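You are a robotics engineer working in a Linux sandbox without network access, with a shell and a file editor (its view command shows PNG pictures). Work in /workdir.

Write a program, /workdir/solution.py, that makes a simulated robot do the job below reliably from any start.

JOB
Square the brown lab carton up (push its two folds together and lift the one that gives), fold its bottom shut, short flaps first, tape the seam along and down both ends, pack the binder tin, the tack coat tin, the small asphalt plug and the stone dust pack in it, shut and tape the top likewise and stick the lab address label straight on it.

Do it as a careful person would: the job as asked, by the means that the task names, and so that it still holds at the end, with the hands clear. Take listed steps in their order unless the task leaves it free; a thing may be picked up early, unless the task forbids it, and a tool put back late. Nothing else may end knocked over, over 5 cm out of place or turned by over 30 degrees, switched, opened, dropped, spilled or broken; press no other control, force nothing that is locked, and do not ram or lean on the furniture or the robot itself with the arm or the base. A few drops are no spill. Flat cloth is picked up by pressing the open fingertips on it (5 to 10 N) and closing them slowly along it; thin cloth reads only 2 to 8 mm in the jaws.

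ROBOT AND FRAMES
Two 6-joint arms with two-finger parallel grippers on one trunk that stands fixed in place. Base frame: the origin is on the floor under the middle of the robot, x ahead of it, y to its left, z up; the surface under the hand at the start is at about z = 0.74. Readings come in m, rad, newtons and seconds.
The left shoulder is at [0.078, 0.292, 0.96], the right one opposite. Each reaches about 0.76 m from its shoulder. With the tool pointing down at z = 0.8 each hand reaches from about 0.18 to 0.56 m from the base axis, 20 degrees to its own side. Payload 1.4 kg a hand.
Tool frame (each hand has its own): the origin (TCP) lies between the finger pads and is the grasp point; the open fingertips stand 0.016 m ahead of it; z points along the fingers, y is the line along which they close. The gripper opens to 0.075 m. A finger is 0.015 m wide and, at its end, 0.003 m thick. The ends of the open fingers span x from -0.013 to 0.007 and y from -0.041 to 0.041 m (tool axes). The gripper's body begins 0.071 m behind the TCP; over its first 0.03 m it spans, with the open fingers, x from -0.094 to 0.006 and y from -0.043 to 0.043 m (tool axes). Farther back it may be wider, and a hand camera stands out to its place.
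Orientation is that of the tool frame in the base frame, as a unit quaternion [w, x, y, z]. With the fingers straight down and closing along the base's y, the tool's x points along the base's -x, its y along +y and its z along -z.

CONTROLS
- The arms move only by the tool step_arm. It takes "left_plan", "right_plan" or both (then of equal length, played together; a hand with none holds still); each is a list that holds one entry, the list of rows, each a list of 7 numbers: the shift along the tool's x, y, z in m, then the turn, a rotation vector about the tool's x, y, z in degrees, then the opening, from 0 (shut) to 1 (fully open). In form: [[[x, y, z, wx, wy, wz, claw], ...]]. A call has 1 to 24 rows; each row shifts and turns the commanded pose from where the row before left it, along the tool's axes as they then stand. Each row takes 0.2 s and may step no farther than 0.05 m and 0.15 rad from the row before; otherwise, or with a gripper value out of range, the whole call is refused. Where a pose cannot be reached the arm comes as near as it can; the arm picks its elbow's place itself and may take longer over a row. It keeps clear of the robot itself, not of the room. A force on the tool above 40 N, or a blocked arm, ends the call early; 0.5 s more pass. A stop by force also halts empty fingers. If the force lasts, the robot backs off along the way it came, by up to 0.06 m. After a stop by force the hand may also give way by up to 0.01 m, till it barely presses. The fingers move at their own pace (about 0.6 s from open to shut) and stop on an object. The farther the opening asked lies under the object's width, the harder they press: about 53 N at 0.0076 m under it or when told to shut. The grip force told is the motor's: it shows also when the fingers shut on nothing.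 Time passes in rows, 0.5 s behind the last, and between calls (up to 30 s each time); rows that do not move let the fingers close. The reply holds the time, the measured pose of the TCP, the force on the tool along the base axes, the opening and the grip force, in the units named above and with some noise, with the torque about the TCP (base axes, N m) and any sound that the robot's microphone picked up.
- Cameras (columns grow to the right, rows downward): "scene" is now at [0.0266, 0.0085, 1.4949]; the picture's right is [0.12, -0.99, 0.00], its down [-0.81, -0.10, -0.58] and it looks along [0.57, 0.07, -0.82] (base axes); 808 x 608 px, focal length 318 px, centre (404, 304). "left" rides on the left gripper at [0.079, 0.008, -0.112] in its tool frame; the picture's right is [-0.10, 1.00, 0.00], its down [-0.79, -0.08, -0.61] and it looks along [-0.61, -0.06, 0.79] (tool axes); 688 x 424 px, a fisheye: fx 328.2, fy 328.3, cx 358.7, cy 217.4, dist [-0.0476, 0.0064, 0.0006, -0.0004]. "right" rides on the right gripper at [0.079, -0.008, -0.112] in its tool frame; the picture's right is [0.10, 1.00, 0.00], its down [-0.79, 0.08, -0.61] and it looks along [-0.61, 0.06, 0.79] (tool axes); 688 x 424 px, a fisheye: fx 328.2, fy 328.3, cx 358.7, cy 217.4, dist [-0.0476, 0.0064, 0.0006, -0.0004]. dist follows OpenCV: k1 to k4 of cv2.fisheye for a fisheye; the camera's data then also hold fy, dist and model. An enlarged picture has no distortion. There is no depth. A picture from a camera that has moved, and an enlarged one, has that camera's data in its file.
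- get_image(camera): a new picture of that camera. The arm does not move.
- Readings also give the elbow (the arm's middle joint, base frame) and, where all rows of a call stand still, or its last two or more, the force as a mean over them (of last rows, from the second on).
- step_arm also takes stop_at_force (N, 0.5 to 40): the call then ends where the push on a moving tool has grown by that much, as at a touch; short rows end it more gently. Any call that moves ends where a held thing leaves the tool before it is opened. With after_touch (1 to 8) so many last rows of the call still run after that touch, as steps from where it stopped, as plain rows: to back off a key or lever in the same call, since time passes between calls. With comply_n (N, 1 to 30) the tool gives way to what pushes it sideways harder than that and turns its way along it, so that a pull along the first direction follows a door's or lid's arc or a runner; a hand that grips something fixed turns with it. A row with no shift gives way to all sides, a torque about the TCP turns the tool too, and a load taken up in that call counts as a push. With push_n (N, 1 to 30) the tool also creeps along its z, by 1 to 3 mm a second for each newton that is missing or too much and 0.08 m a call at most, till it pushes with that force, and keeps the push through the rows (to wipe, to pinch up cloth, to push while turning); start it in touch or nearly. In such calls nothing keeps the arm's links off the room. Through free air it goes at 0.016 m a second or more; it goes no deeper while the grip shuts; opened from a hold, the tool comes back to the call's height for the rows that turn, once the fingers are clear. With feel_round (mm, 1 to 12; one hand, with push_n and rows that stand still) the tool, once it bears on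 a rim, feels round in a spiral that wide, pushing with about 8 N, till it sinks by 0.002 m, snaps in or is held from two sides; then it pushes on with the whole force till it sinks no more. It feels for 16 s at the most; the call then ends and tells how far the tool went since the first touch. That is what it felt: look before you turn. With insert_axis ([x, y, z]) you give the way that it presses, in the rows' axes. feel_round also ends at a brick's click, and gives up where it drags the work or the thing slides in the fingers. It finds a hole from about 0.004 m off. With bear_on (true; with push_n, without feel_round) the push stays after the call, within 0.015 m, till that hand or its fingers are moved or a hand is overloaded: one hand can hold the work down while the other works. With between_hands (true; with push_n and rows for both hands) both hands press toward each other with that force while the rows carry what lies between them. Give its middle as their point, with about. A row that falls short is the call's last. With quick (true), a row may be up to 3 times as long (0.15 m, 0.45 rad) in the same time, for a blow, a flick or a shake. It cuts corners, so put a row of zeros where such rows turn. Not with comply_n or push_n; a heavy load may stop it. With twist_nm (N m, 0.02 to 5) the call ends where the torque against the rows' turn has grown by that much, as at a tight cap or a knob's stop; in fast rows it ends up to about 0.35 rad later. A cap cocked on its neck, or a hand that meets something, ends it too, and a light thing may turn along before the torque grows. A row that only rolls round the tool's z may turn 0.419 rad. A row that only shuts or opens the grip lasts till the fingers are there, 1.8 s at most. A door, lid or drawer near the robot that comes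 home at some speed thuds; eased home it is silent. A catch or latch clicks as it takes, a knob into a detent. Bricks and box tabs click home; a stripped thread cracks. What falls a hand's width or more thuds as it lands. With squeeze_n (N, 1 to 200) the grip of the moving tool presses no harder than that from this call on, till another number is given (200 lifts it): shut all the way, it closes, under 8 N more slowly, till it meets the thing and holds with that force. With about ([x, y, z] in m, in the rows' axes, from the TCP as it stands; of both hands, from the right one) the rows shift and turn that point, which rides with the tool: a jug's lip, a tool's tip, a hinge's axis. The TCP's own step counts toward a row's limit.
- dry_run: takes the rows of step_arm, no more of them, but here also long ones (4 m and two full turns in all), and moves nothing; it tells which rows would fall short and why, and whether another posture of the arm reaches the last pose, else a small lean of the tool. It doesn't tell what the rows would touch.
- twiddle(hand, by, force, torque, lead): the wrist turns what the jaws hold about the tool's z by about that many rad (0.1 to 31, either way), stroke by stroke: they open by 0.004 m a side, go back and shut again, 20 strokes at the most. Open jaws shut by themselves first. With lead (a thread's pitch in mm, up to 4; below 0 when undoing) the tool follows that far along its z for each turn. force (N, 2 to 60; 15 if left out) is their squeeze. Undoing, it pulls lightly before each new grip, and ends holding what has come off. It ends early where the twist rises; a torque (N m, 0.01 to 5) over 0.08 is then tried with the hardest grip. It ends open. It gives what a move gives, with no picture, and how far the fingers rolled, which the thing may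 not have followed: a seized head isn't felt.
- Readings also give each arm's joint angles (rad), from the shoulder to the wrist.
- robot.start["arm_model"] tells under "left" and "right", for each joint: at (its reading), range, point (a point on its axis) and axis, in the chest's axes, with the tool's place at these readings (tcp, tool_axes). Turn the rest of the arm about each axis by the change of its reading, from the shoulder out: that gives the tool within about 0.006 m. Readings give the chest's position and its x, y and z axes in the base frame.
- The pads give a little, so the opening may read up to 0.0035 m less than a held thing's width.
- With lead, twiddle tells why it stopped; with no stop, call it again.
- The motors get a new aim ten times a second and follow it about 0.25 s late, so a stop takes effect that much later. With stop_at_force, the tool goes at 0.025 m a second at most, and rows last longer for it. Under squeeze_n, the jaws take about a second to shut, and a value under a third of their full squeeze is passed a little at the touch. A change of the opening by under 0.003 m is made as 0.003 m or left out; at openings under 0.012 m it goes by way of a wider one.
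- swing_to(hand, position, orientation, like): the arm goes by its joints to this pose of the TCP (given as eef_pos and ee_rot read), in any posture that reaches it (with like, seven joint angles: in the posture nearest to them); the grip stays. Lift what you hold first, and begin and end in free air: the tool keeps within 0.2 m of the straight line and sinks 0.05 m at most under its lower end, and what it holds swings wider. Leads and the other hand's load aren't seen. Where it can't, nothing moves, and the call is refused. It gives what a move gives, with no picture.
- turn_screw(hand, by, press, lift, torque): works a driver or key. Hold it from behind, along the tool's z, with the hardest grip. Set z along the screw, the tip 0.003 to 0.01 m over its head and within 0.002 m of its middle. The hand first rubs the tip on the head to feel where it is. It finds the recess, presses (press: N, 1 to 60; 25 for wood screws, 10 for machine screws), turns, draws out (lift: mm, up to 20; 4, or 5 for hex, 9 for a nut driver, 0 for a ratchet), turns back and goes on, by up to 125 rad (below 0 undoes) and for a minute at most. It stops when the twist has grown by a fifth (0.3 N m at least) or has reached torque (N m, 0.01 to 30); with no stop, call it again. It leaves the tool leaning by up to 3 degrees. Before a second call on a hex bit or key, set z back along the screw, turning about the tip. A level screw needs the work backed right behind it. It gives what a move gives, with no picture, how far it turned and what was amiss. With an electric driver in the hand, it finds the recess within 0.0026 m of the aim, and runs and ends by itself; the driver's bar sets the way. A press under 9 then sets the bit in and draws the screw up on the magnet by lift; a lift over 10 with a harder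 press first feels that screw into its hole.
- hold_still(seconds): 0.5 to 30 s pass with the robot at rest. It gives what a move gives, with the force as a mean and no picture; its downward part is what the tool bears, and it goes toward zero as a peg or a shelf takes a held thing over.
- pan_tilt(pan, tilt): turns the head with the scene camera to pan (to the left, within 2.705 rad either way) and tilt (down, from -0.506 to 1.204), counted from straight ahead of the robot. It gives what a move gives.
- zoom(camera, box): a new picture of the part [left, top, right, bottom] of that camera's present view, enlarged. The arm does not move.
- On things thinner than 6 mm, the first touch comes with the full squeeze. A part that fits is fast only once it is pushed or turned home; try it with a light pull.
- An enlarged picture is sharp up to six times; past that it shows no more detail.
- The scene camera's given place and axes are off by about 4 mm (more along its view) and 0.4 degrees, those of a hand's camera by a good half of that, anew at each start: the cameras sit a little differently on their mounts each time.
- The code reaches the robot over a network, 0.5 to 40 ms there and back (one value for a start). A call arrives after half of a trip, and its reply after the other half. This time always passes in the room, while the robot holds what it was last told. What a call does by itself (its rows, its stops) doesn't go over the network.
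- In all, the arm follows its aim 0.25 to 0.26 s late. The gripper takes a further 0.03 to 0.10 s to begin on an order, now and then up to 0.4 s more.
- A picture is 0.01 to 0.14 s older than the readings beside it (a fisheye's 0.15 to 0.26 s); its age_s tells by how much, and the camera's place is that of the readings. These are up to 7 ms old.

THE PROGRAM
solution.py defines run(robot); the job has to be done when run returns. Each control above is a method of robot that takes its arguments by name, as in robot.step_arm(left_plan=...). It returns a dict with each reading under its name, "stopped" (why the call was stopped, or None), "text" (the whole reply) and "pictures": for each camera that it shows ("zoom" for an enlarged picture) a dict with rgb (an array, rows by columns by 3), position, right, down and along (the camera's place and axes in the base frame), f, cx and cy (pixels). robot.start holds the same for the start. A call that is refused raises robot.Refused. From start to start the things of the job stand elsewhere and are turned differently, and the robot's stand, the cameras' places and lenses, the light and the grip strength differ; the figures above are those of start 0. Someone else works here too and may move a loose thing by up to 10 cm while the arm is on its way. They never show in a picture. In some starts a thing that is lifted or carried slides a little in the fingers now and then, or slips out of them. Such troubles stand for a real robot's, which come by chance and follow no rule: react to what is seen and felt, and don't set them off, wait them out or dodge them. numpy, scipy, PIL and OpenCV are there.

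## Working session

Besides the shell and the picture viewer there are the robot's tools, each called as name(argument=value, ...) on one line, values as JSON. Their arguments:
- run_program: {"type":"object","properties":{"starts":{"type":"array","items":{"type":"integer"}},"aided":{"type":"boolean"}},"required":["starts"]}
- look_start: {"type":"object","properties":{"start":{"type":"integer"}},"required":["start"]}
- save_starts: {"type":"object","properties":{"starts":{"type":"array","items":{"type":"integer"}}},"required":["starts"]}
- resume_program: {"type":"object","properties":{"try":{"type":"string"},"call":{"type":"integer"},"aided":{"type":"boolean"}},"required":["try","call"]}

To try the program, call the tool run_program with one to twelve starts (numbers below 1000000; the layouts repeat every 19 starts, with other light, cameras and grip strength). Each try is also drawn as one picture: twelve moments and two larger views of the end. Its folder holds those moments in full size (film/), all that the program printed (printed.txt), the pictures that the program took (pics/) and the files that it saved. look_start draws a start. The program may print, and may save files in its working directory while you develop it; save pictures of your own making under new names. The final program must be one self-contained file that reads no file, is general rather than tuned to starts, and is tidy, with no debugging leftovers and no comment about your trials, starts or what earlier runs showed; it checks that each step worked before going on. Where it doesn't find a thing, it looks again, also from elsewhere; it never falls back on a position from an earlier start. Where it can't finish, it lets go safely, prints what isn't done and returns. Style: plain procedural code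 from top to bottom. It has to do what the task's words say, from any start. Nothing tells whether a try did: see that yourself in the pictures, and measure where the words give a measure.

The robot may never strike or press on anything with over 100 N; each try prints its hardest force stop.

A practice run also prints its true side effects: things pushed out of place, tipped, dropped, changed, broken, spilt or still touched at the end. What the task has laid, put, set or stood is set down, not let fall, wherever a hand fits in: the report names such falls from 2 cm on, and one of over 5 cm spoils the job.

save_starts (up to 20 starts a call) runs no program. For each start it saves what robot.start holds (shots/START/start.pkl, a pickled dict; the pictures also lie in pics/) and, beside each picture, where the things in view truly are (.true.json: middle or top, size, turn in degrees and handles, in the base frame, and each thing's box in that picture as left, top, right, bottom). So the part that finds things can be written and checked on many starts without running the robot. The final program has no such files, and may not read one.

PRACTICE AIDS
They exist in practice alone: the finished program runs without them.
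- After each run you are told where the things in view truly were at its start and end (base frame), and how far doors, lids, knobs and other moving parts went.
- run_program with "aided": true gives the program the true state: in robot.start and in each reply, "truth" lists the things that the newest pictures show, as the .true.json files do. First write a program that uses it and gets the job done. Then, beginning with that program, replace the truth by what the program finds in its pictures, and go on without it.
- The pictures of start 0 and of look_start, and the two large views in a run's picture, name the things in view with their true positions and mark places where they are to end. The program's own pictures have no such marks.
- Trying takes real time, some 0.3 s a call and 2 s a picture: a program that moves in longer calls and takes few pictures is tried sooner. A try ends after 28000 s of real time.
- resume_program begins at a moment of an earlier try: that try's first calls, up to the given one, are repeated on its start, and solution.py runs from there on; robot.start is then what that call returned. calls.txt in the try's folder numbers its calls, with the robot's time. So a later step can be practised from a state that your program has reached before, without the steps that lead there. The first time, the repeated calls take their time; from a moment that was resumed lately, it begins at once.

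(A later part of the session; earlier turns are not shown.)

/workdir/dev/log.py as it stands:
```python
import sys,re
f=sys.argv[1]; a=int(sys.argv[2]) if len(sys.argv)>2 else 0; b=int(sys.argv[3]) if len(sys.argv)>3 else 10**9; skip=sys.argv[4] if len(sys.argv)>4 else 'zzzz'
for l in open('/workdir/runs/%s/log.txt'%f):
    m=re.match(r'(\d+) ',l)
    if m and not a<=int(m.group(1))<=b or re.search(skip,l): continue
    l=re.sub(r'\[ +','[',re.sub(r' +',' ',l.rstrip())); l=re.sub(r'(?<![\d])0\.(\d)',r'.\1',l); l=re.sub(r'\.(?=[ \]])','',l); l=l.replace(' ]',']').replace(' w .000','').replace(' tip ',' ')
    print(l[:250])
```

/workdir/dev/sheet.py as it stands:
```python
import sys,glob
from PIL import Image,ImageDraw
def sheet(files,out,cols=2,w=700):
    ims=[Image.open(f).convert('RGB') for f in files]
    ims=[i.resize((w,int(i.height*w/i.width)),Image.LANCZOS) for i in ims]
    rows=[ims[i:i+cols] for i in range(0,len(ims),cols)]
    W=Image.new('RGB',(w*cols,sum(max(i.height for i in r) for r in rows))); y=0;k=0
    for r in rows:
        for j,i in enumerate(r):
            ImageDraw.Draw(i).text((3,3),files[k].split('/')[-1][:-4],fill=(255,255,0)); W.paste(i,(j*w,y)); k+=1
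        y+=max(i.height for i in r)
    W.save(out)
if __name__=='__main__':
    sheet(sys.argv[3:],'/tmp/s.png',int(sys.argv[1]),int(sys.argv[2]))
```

```bash
cd /workdir; python3 dev/log.py 080_start47 159 1000 'seen scene' | sed 's/ top [-0-9,]*//;s/ off \[[^]]*\]//g;s/ w \.[0-9]*//g' | cut -c1-210; for s in 20 40 52; do python3 dev/log.py 080_start$s 200 1000 'seen scene' | grep -A12 'stopped stopped' | cut -c1-220 | grep '!! at\|see_carton'; done
```

```text
159 230 carton lying [.38 -.11] -91.0 fold 93.0 share .94 err [3.3 -1.7] .8 wall 93 bot -,0,0,-
159 230 == step 10 stand it bottom up cpu 19
161 230 carton lying [.38 -.11] -91.1 fold 93.2 share .94 err [2.8 -1.7] .7 wall 93 bot -,0,0,-
161 230 choose carry the carton [(.39 -.12 -90) [-.0 .015]] 17
165 242 carry_ 1553 l [.384 .019 .848] y-2 F12 r [.382 -.242 .841] y-0 F-6 | [.376 -.108 .829] -91.4 wall 89 bot -0,0,0,0
168 251 carry_ 1555 l [.407 .007 .902] y-2 F9 r [.408 -.253 .891] y-1 F-9 | [.387 -.12 .901] -90.0 wall 88 bot -0,0,0,0
170 252 carry_ 1556 l [.405 .008 .88] y-2 F10 r [.408 -.253 .873] y-0 F-9 | [.386 -.12 .881] -89.6 wall 88 bot -0,0,0,0
172 255 carry_ 1559 l [.404 .042 .873] y-0 F-1 r [.41 -.284 .869] y-1 F0 | [.385 -.119 .876] -89.4 wall 89 bot -0,0,0,-
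176 260 carton on flaps [.389 -.122] -88.2 fold 88.0 share .96 err [2.9 -2.5] 1.7 wall 89 bot -,0,-,0
176 260 == step 11 fold its bottom shut cpu 22
179 260 carton on flaps [.389 -.122] -88.3 fold 87.8 share .95 err [2.9 -2.5] 1.5 wall 89 bot -,0,-,0
179 260 choose put the carton (.39 -.12 -90) 145
183 274 fold_s 1625 l [.377 -.023 .882] F [-8 4 -0] r [.388 -.215 .887] F [5 3 3] | [.383 -.12 .876] -90.0 wall 89 bot 151,143,0,0
186 287 fold_s 1628 l [.385 -.055 .96] F [-0 -1 -1] r [.392 -.193 .958] F [-1 -0 -2] | [.383 -.12 .876] -90.0 wall 89 bot 91,87,0,0
188 288 fold_s 1629 l [.384 -.053 1.014] F [1 0 1] r [.39 -.192 1.011] F [-4 2 -2] | [.383 -.12 .876] -90.0 wall 89 bot 91,87,0,0
190 293 carton on flaps [.388 -.122] -89.6 fold 90.0 share .95 err [4.4 -2] .5 wall 89 bot 91,87,0,0
193 302 fold_l 1650 l [.278 -.148 1.005] F [-2 -1 7] | [.384 -.121 .876] -90.0 wall 89 bot 91,87,0,0
196 308 fold_l 1651 l [.355 -.146 .928] F [2 -2 12] | [.391 -.12 .876] -89.8 wall 89 bot 91,90,0,90
198 310 fold_l 1652 l [.355 -.146 .926] F [-1 1 16] | [.391 -.12 .876] -89.8 wall 89 bot 91,90,0,90
201 320 fold_l 1655 l [.334 -.149 1.027] F [4 -3 1] | [.392 -.12 .876] -89.1 wall 88 bot 91,87,0,53
203 325 carton on flaps [.395 -.121] -89.6 fold 90.0 share .96 err [2.9 -1] -.4 wall 88 bot 91,87,0,53
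207 335 fold_l 1650 l [.498 -.159 1.001] F [2 -1 7] | [.39 -.119 .876] -89.1 wall 88 bot 91,87,1,53
210 342 fold_l 1651 l [.423 -.153 .928] F [-1 4 12] | [.379 -.117 .876] -89.8 wall 90 bot 91,90,90,52
211 344 !! stopped stopped in row 5 (left hand): the arm was blocked; the commanded pose is now the measured one
211 344 !! at [('fold_flaps', 1669), ('fold_long_flap', 1652), ('move', 541)] ('left', array([.432, -.161, .947]), [-.7, .7, .0]) ('right', array([.204, -.523, 1.036]), [.3, .5, -.3])
212 344 fold_flaps: the move was stopped: stopped in row 5 (left hand): the arm was blocked; the commanded pose is now the measured one
215 353 !! at [('withdraw', 1243), ('park', 600), ('travel', 593)] ('left', array([.218, .523, 1.068]), [1.4, .4, 1.8]) ('right', array([.204, -.523, 1.036]), [.4, .4, .5])
216 353 withdraw: the move was stopped: left hand out of reach, approached as far as the arm can: row 2 (row 2: joint 4 at its end (1 is at the shoulder); short by .016 m and .035 rad)
220 356 see_carton failed namespace(numbers=array([.372, -.108, -90.4 , 90]), score=15412.838702917099, share=.7551709993529535, visible=.9632878285276857) (array([.368, -.106, .876]), np.float64(-91.8098043643
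220 356 fold_flaps: the carton is not seen as it should be
222 356 see_carton failed namespace(numbers=array([.372, -.108, -90.4 , 90]), score=15344.167436182499, share=.7548865022621678, visible=.960066343454963) (array([.368, -.106, .876]), np.float64(-91.80980436430
222 356 fold_flaps: the carton is not seen as it should be
224 356 see_carton failed namespace(numbers=array([.372, -.108, -90.4 , 90]), score=15412.700611650944, share=.755812458284663, visible=.9608637407501914) (array([.368, -.106, .876]), np.float64(-91.80980436430
224 356 fold_flaps: the carton is not seen as it should be
224 356 FAILED fold its bottom shut
223 359 !! at [('fold_flaps', 1669), ('fold_long_flap', 1652), ('move', 541)] ('left', array([.436, -.17 , .946]), [.7, .9, 1.3]) ('right', array([.203, -.525, 1.034]), [.5, -.1, .5])
229 368 see_carton failed namespace(numbers=array([.372, -.064, -89.35 , 90]), score=15325.692693769932, share=.7363325421565805, visible=.9929260450160772) (array([.369, -.06 , .876]), np.float64(-90.64176981224911), 'w
230 370 !! at [('attempt', 1911), ('withdraw', 1237), ('move', 541)] ('left', array([.2 , .525, 1.081]), [-1.0, -1.2, -2.7]) ('right', array([.203, -.525, 1.034]), [.1, -1.4, -.9])
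235 373 see_carton failed namespace(numbers=array([.372, -.064, -89.35 , 90]), score=15430.609961688519, share=.7382811384182421, visible=.9915480018373909) (array([.369, -.06 , .876]), np.float64(-90.64176981224911), 'w
237 373 see_carton failed namespace(numbers=array([.372, -.064, -89.35 , 90]), score=15440.023182988167, share=.7388839184173681, visible=.9896493645689787) (array([.369, -.06 , .876]), np.float64(-90.64176981224911), 'w
223 375 !! at [('fold_flaps', 1669), ('fold_long_flap', 1652), ('move', 541)] ('left', array([.422, -.159, .945]), [-.5, 1.6, .9]) ('right', array([.204, -.523, 1.034]), [-1.4, .2, -.3])
229 384 see_carton failed namespace(numbers=array([.362, -.102, -85.7 , 90]), score=17299.28686720133, share=.7816831156935118, visible=.9788027540481958) (array([.369, -.105, .876]), np.float64(-92.2970390477996), 'wall
230 385 !! at [('attempt', 1911), ('withdraw', 1237), ('move', 541)] ('left', array([.2 , .522, 1.073]), [-3.0, -1.7, -5.3]) ('right', array([.204, -.523, 1.034]), [.4, .4, -.2])
235 388 see_carton failed namespace(numbers=array([.362, -.102, -85.7 , 90]), score=17410.945486485958, share=.783593600131706, visible=.9784839984699732) (array([.369, -.105, .876]), np.float64(-92.2970390477996), 'wall
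237 388 see_carton failed namespace(numbers=array([.362, -.102, -85.7 , 90]), score=17303.89994251728, share=.780998699943444, visible=.9814484253474436) (array([.369, -.105, .876]), np.float64(-92.2970390477996), 'wall 
238 382 !! at [('fold_flaps', 1669), ('fold_long_flap', 1652), ('move', 541)] ('left', array([.432, -.165, .944]), [.0, 1.6, -.7]) ('right', array([.202, -.522, 1.033]), [-.2, -.1, -.5])
245 392 see_carton failed namespace(numbers=array([.388, -.12 , -93.15 , 90]), score=16296.790766835213, share=.7674323208315864, visible=.982395615024988) (array([.383, -.118, .876]), np.float64(-93.78817995159919), 'wa
247 392 see_carton failed namespace(numbers=array([.388, -.12 , -93.15 , 90]), score=16190.735915184021, share=.7649354613690277, visible=.9852007093341931) (array([.383, -.118, .876]), np.float64(-93.78817995159919), 'w
249 392 see_carton failed namespace(numbers=array([.388, -.12 , -93.15 , 90]), score=16169.47669762373, share=.7639914562877343, visible=.9874254393035627) (array([.383, -.118, .876]), np.float64(-93.78817995159919), 'wa
```

```bash
cd /workdir; python3 dev/sheet.py 3 530 $(ls runs/080_start47/pics/*.png | tail -12 | grep -v xx | head -9); ls runs/080_start47/pics/*.png | tail -12
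```

```text
runs/080_start47/pics/227_scene.png
runs/080_start47/pics/229_zoom.png
runs/080_start47/pics/233_scene.png
runs/080_start47/pics/236_scene.png
runs/080_start47/pics/238_scene.png
runs/080_start47/pics/242_scene.png
runs/080_start47/pics/245_scene.png
runs/080_start47/pics/246_zoom.png
runs/080_start47/pics/247_scene.png
runs/080_start47/pics/248_zoom.png
runs/080_start47/pics/249_scene.png
runs/080_start47/pics/250_zoom.png
```

View /tmp/s.png

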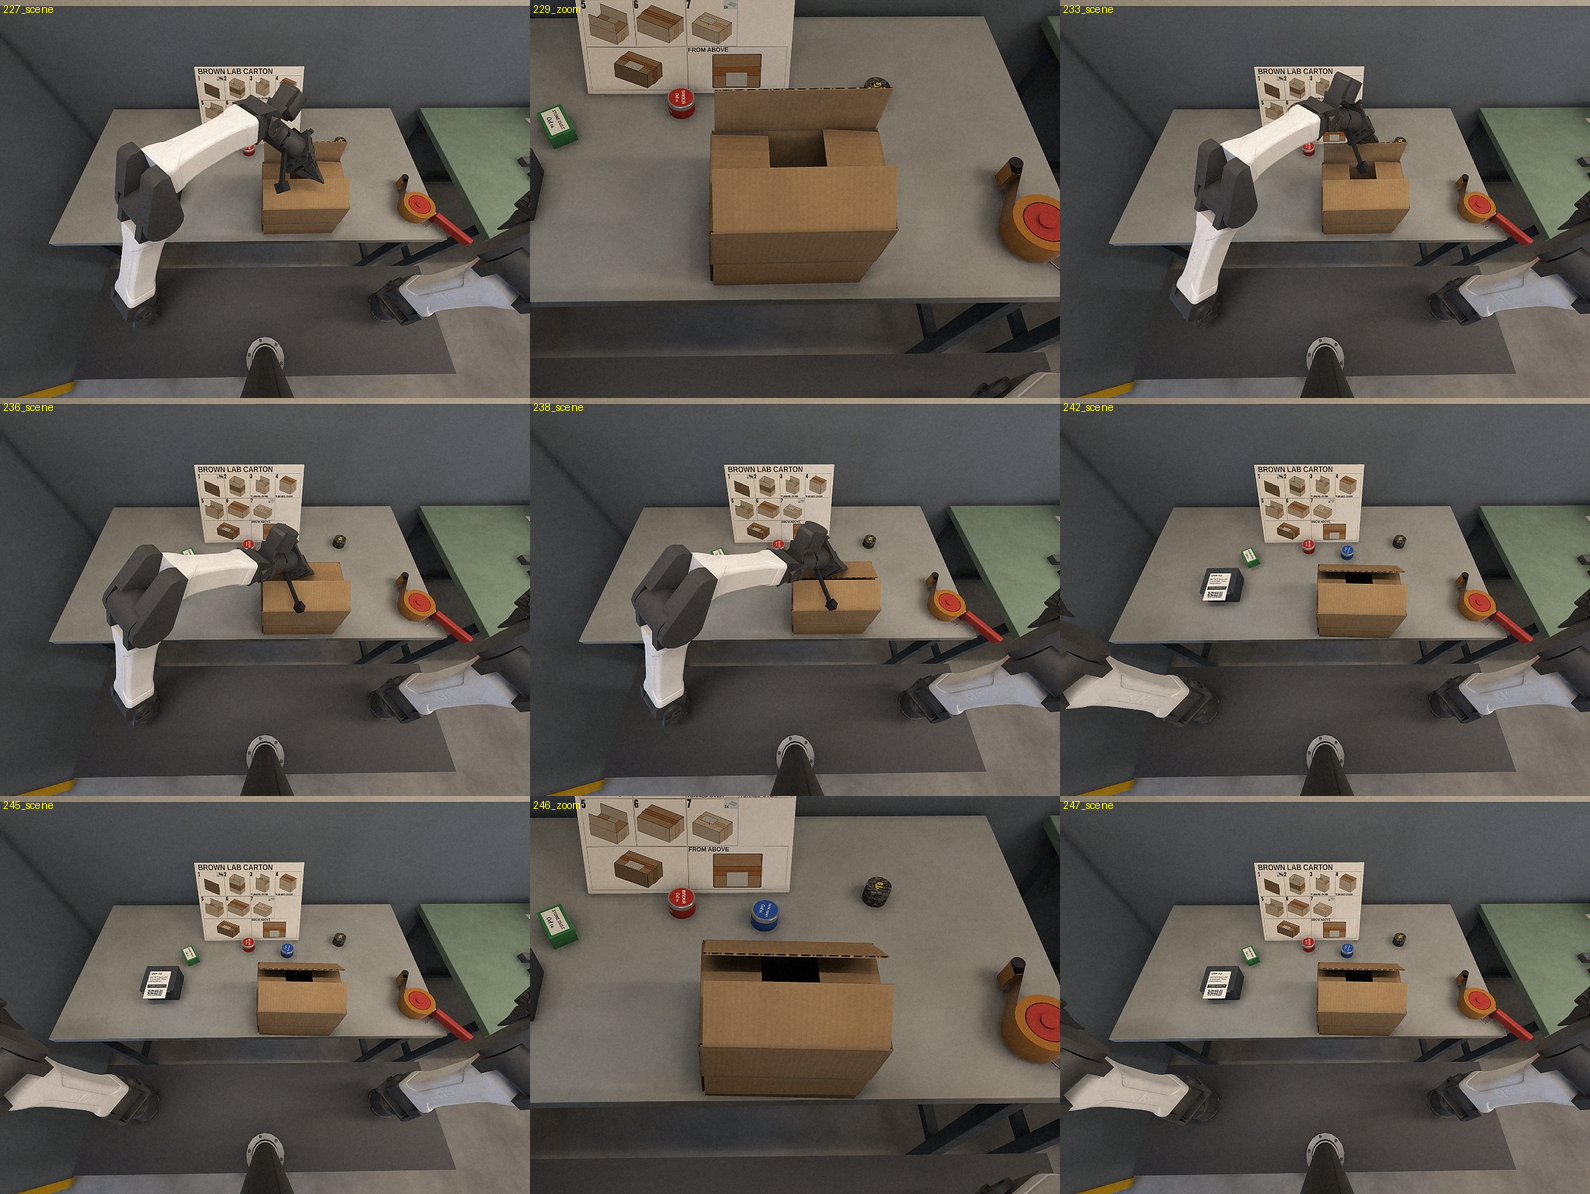

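```bash
cd /workdir; ls; wc -l src/*.py; cat src/75_closing.py
```

```text
__pycache__
dev
pics
runs
shots
solution.py
src
start0
  202 src/10_base.py
  134 src/20_shapes.py
  119 src/24_room.py
  147 src/26_motion.py
  177 src/30_pictures.py
  216 src/40_finding.py
  139 src/50_calibrate.py
  193 src/60_handling.py
  150 src/65_squaring.py
  125 src/70_turning.py
  153 src/75_closing.py
  133 src/80_packing.py
   53 src/90_run.py
 1941 total
# ---------------------------------------------------------------- folding the flaps

def set_flaps(**angles):
    carton = S.things["carton"]
    note("carton", changed(carton, upper=tuple(angles.get(name, old) for name, old in zip(("left", "right", "near", "far"), carton.upper))))


def fold_short_flaps():
    """Both at once and far into the carton, so that they spring back to level."""
    centre, u, _ = frame()
    hinges = {hand: centre - side * LONG / 2 * u + (WALL / 2 - BOARD) * Z for hand, side in SIDE.items()}

    def fingers(angle, force=0.0, off=0.0):
        poses = {}
        for hand, side in SIDE.items():
            along, out = cos(angle) * Z + sin(angle) * side * u, sin(angle) * Z - cos(angle) * side * u
            R = leaning(side * u, -Z, np.interp(angle, (0, 110, 150), (40, 60, 78))) @ rot(Z, 180)
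            touch = hinges[hand] + np.interp(angle, (90, 150), (0.06, 0.048)) * along + (0.003 + off) * out
            poses[hand] = pushing(hand, tip_at(touch, R, TIP_EDGE), -force * out, touch)
        return poses

    travel(fingers(0, off=0.03), 0.0)
    move(together(*(fingers(angle, np.interp(angle, (30, 120), (0, 6))) for angle in (*range(0, 131, 10), 137))))
    wait(8)
    reached = [(tip(hand) - hinges[hand]) @ np.column_stack([Z, side * u]) for hand, side in SIDE.items()]
    move(together(*(fingers(angle) for angle in range(130, 59, -10))))
    move(together({hand: moved(pose, 0.05 * Z) for hand, pose in fingers(60).items()}), 0.015)
    if min(heading(way) % 360 for way in reached) < 135:
        raise Trouble("the short flaps did not go down far enough")
    note("carton", changed(S.things["carton"], fold=90.0))
    set_flaps(left=90, right=90)


def fold_long_flap(name):
    """The left hand bears on the flap's edge and rolls it down; it springs back half the way."""
    carton = see_carton()
    centre, u, v = frame()
    inward = v if name == "near" else -v
    hinge = centre + WALL / 2 * Z - (SHORT + BOARD) / 2 * inward + 0.015 * u
    pitch, bearing = (-6, [-0.02, 0.005, -0.013]) if name == "near" else (28, [0.01, 0.012, -0.028])
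    R = rot(v, -50) @ tool(carton.yaw + 90, pitch)

    def finger(angle, force=0.0, up=0.0):
        touch, slant = hinge + FLAP * (cos(angle) * Z + sin(angle) * inward) + up * Z, min(8, 90 - angle)
        return pushing("left", tip_at(touch, R, bearing), force * (sin(slant) * inward - cos(slant) * Z), touch)

    travel({"left": finger(0, up=0.035)}, 0.0)
    move({"left": [finger(0), finger(0, 7)]}, 0.008)
    move({"left": [finger(angle, 9) for angle in np.linspace(0, 90, 13)[1:]]}, 0.007)
    move({"left": [finger(90, 13)]})
    wait(6)
    short = tip("left")[2] - tip_of(finger(90))[2]
    move({"left": [finger(90), *(finger(angle, up=0.012) for angle in (80, 70, 60, 50)), finger(40, up=0.04)]}, 0.015)
    if short > 0.03:
        set_flaps(left=60, right=60)
        raise Trouble(f"the {name} long flap did not go down")
    set_flaps(**{name: 50})


def fold_flaps():
    bring_carton(work_places)
    if min(S.things["carton"].upper[:2]) < 90:
        fold_short_flaps()
    for k, name in ((2, "near"), (3, "far")):
        if S.things["carton"].upper[k] < 50:
            park()
            fold_long_flap(name)


# ---------------------------------------------------------------- taping

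ROLLER_RADIUS = 0.013
ABOVE = forward("left", np.array([-0.55, -0.15, 1.35, 0.3, -0.2, 1.5]))  # clear of the gun's way


def gun_pose(point, yaw, lead, force=np.zeros(3)):
    """The right hand's aim for the roller to be at a point, the handle leading it leftward by an angle."""
    load = S.held["right"]
    roller = load.grasp[1].T @ (level(load.thing.at, GUN_Z) + rot(Z, load.thing.yaw) @ GUN_ROLLER - load.grasp[0])
    R = axes(sin(lead) * toward(yaw) - cos(lead) * Z, toward(yaw + 90))
    return pushing("right", (point - R @ roller, R), force, point)


def hold_long_flaps():
    """A left finger on each long flap keeps the seam shut. Gives the hand's pose without the push."""
    centre, u, _ = frame()
    rest = tip_at(centre + (WALL / 2 + BOARD) * Z - 0.06 * u, leaning(u, -Z, 55) @ rot(Z, 180))
    travel({"left": moved(rest, 0.075 * Z)}, OPEN)
    for height, force in ((0.035, 0), (0.03, 10), (0.015, 14), (0, 16), (0, 20)):
        move({"left": [pushing("left", moved(rest, height * Z), -force * Z)]}, 0.008)
    if pose("left")[0][2] > rest[0][2] + 0.012:
        raise Trouble("the long flaps do not shut")
    return rest


def tape_seam():
    """Up the right wall, along the seam and down the left wall; then the tape is drawn over the blade."""
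    locate("gun")
    bring_carton(work_places)
    take_gun(taping_grasp(S.things["gun"]))
    regauge_gun()
    lift("right")
    rest = hold_long_flaps()
    resting = S.things["carton"]
    carton = see_carton(changed(resting, upper=SHUT))
    note("carton", changed(carton, upper=resting.upper))
    centre, u, v = frame()
    top, wall = WALL / 2 + BOARD + ROLLER_RADIUS, LONG / 2 + BOARD + ROLLER_RADIUS

    def gun(along, height, lead, force=np.zeros(3)):
        return gun_pose(centre + along * u + height * Z - 0.002 * v, carton.yaw, lead, force)

    def roll(step, *stops):
        move({"right": list(stops)}, step, 0.05)
        check_load("right")

    world = obstacles(["carton"])
    lead = choose((85, 77, 68, 60), lambda lead: [room("right", gun(-wall - 0.02, top - 0.08, lead), world)], "tape the left wall")
    travel({"right": gun(wall + 0.035, -0.005, -5)})
    regauge_gun()
    S.heard = ""
    roll(0.006, gun(wall, -0.005, -5, -4 * u))
    roll(0.004, gun(wall, 0.035, -5, 0.5 * Z - 4 * u), gun(wall - 0.004, top + 0.003, -5, 0.5 * Z - 1.5 * u))
    roll(0.005, gun(0.118, top + 0.008, -5))
    roll(0.005, gun(0.118, top, -5, -8 * Z))
    roll(0.006, gun(0.02, top, -5, -9 * Z - u))
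    if "rip" not in S.heard:
        raise Trouble("the tape did not stick to the carton")
    note("carton", carton)
    move({"left": [moved(rest, 0.01 * Z), moved(rest, 0.06 * Z - 0.05 * u)]}, 0.012)
    travel({"left": ABOVE}, 0.0)
    roll(0.008, gun(-0.04, top, 35, -8 * Z - u))
    roll(0.008, gun(-0.105, top, lead, -6 * Z))
    roll(0.004, gun(-0.15, top - 0.003, lead, -3.5 * Z))
    roll(0.004, gun(-0.157, top - 0.021, lead))
    point = centre + (WALL / 2 + BOARD) * Z - 0.04 * u + 0.03 * v
    brace = tip_at(point, tool(heading(point - base("left")), 25, 95, -15))
    travel({"left": moved(brace, 0.03 * Z)})
    move({"left": [brace, pushing("left", brace, -13 * Z - 3 * u)]}, 0.008)
    roll(0.004, gun(-0.152, top - 0.043, lead))
    roll(0.004, gun(0.003 - wall, top - 0.043, lead, 6 * u - 0.5 * Z))
    roll(0.004, gun(0.003 - wall, top - 0.071, lead, 6 * u - 0.5 * Z))
    roll(0.006, gun(-0.165, top - 0.075, lead))
    move({"left": [moved(brace, 0.03 * Z)]})
    travel({"left": ABOVE})
    roll(0.012, gun(-0.175, 0.01, 35), gun(-0.17, 0.11, 22))
    roll(0.03, gun(0.1, 0.11, 0))
    if "snap" not in S.heard:
        raise Trouble("the tape was not cut")
    regauge_gun()
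    put_down("right", S.held["right"].thing)
```

```bash
cd /workdir; cat src/26_motion.py; cat src/90_run.py
```

```text
# ---------------------------------------------------------------- driving the arms

PARK = {hand: (np.array([0.2, 0.52 * side, 1.05]), tool(55 * side, 10)) for hand, side in SIDE.items()}


def ask(control, **arguments):
    reply = getattr(S.robot, control)(**arguments)
    if "left_eef_pos" in reply:
        S.reply = reply
    S.heard += " ".join(line for line in reply["text"].split("\n") if line.startswith("heard"))
    return reply


def wait(seconds):
    for _ in range(int(np.ceil(seconds / 30))):
        ask("hold_still", seconds=seconds / np.ceil(seconds / 30))


def read_pose(reply, hand):
    return np.array(reply[hand + "_eef_pos"]), Rotation.from_quat(np.roll(reply[hand + "_ee_rot"], -1)).as_matrix()


def burden(hand, q):
    """The torques that the load in a hand puts on the joints."""
    if not S.held[hand]:
        return np.zeros(6)
    p, R = forward(hand, q)
    return -S.held[hand].weight * levers(hand, q, p + R @ S.held[hand].centre)[:, 2]


def pose(hand):
    """Where the tool truly is."""
    q = inverse(hand, read_pose(S.reply, hand))
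    return true_pose(hand, q + burden(hand, q) * GIVE, S.error[hand])


def tip(hand):
    return tip_of(pose(hand))


def width(hand):
    return S.reply[hand + "_grip_width"]


def command(hand, aim):
    q = motor_angles(hand, aim)
    return forward(hand, np.clip(q - burden(hand, q) * (1 / STIFFNESS + GIVE), LOW + 0.01, HIGH - 0.01))


def take_stock():
    """After a stop the robot holds the pose that it has got to."""
    for hand in SIDE:
        S.sent[hand], S.aim[hand] = read_pose(S.reply, hand), pose(hand)
        S.unsure.add(hand)


def play(paths, **options):
    """Send a pose per row for each hand."""
    rows = {hand: [] for hand in paths}
    for k in range(max(map(len, paths.values()))):
        aims = {hand: path[min(k, len(path) - 1)] for hand, path in paths.items()}
        goals = {hand: command(hand, aim) for hand, aim in aims.items()}
        count = max(rows_between(S.sent[hand], goal, 0.049, 0.148) for hand, goal in goals.items())
        for hand, goal in goals.items():
            (p, R), whole = S.sent[hand], S.sent[hand]
            for q, Q in (between(whole, goal, (i + 1) / count) for i in range(count)):
                rows[hand].append([*(R.T @ (q - p)).tolist(), *np.degrees(rotvec(R.T @ Q)).tolist(), S.claw[hand] / OPEN])
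                p, R = q, Q
            S.sent[hand], S.aim[hand] = goal, aims[hand]
    for k in range(0, max(map(len, rows.values())), 24):
        reply = ask("step_arm", **{hand + "_plan": [plan[k:k + 24]] for hand, plan in rows.items()}, **options)
        short = [line for line in reply["text"].split("\n") if "out of reach" in line or "would meet" in line]
        if reply["stopped"] or short:
            take_stock()
            raise Trouble(f"the move was stopped: {reply['stopped'] or short[0]}")


def move(ways, step=0.01, turn=0.08, **options):
    """Both hands in step, in straight lines through their lists of poses."""
    paths, last = {hand: [] for hand in ways}, dict(S.aim)
    for poses in zip(*ways.values()):
        count = max(rows_between(last[hand], goal, step, turn) for hand, goal in zip(ways, poses))
        for hand, goal in zip(ways, poses):
            paths[hand] += [between(last[hand], goal, (k + 1) / count) for k in range(count)]
            last[hand] = goal
    play(paths, **options)


def together(*stops):
    """Ways for move() from poses that the hands are to pass at the same time."""
    return {hand: [stop[hand] for stop in stops] for hand in stops[0]}


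def shift(hand, by, step=0.01):
    move({hand: [moved(S.aim[hand], by)]}, step)


def grip(hand, opening, **options):
    S.claw[hand] = opening
    play({hand: [S.aim[hand]] * 4}, **options)


def settle(goals, tolerance=0.0012):
    """Nudge the aims until the soft arms have truly got to these poses."""
    for _ in range(4):
        misses = {hand: (goal[0] - pose(hand)[0], goal[1] @ pose(hand)[1].T) for hand, goal in goals.items()}
        nudges = {hand: [(S.aim[hand][0] + way, turn @ S.aim[hand][1])] for hand, (way, turn) in misses.items()
                  if np.abs(way).max() > tolerance}
        if not nudges:
            return
        if max(np.linalg.norm(way) for way, _ in misses.values()) > 0.03:
            raise Trouble("a hand is held up")
        move(nudges, 0.02)


def travel(goals, opening=None):
    """Through free air to a pose for one or both hands, together if they can't meet."""
    for hand in S.unsure & set(goals):
        if room(hand, S.aim[hand], obstacles()) > 0.015:
            p, R = S.sent[hand] = command(hand, S.aim[hand])
            ask("swing_to", hand=hand, position=p.tolist(), orientation=np.roll(Rotation.from_matrix(R).as_quat(), 1).tolist())
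            S.unsure.discard(hand)
    for hand in goals:
        if opening is not None and not S.held[hand]:
            S.claw[hand] = opening
    if len(goals) == 2:
        paths = {hand: route(hand, S.aim[hand], goal) for hand, goal in goals.items()}
        if all(paths.values()):
            least = min(0.02, between_arms(S.aim) - 0.005, between_arms(goals) - 0.005)
            if all(between_arms({hand: path[min(k, len(path) - 1)] for hand, path in paths.items()}) > least
                   for k in range(max(map(len, paths.values())))):
                return play(paths)
    for order in (list(goals), list(goals)[::-1])[:len(goals)]:
        places, paths = dict(S.aim), {}
        for hand in order:
            paths[hand], places[hand] = route(hand, places[hand], goals[hand], places[OTHER[hand]]), goals[hand]
        if all(paths.values()):
            return [play({hand: paths[hand]}) for hand in order]
    raise Trouble("no free way was found for the arm")


def park(*hands):
    away = {hand: PARK[hand] for hand in hands or SIDE if np.linalg.norm(S.aim[hand][0] - PARK[hand][0]) > 0.005}
    if away:
        travel(away)


# ---------------------------------------------------------------- the job

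def begin(robot):
    vars(S).clear()
    S.robot, S.reply, S.heard, S.things, S.gun_home = robot, robot.start, "", {}, None
    S.error = {"scene": np.zeros(6), "left": np.zeros(15), "right": np.zeros(15)}
    S.grey = {camera: np.full(3, 140.0) for camera in S.error}
    S.held, S.claw, S.sent, S.aim, S.unsure = dict.fromkeys(SIDE), dict.fromkeys(SIDE, OPEN), {}, {}, set()
    take_stock()
    ask("pan_tilt", pan=0.0, tilt=1.05)


def attempt(step, *arguments):
    """Try a step until it works, four times at most."""
    for _ in range(4):
        try:
            step(*arguments)
            return True
        except (Trouble, S.robot.Refused) as trouble:
            print(f"{step.__name__}: {trouble}")
        for _ in range(3):
            try:
                withdraw()
                break
            except (Trouble, S.robot.Refused) as trouble:
                print(f"withdraw: {trouble}")
    return False


STEPS = [("look at the table", look_round),
         ("calibrate the arms", calibrate),
         ("find the things", find_things),
         ("move the tape gun aside", stage_gun),
         ("slide the flat carton into place", drag_flat_carton),
         *((f"keep the {name} within reach", keep_in_reach, name) for name in ITEMS),
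         ("square the carton up", square_carton),
         ("stand it bottom up", turn_carton, "on flaps"),
         ("fold its bottom shut", fold_flaps),
         ("tape its bottom", tape_seam),
         ("turn it over", turn_carton, "upright"),
         *((f"pack the {name}", pack, name) for name in SLOTS),
         ("fold its top shut", fold_flaps),
         ("tape its top", tape_seam),
         ]


def run(robot):
    begin(robot)
    for number, (_, step, *arguments) in enumerate(STEPS):
        if not attempt(step, *arguments):
            print("Not done:", "; ".join(what for what, *_ in STEPS[number:]))
            return
    park()
```

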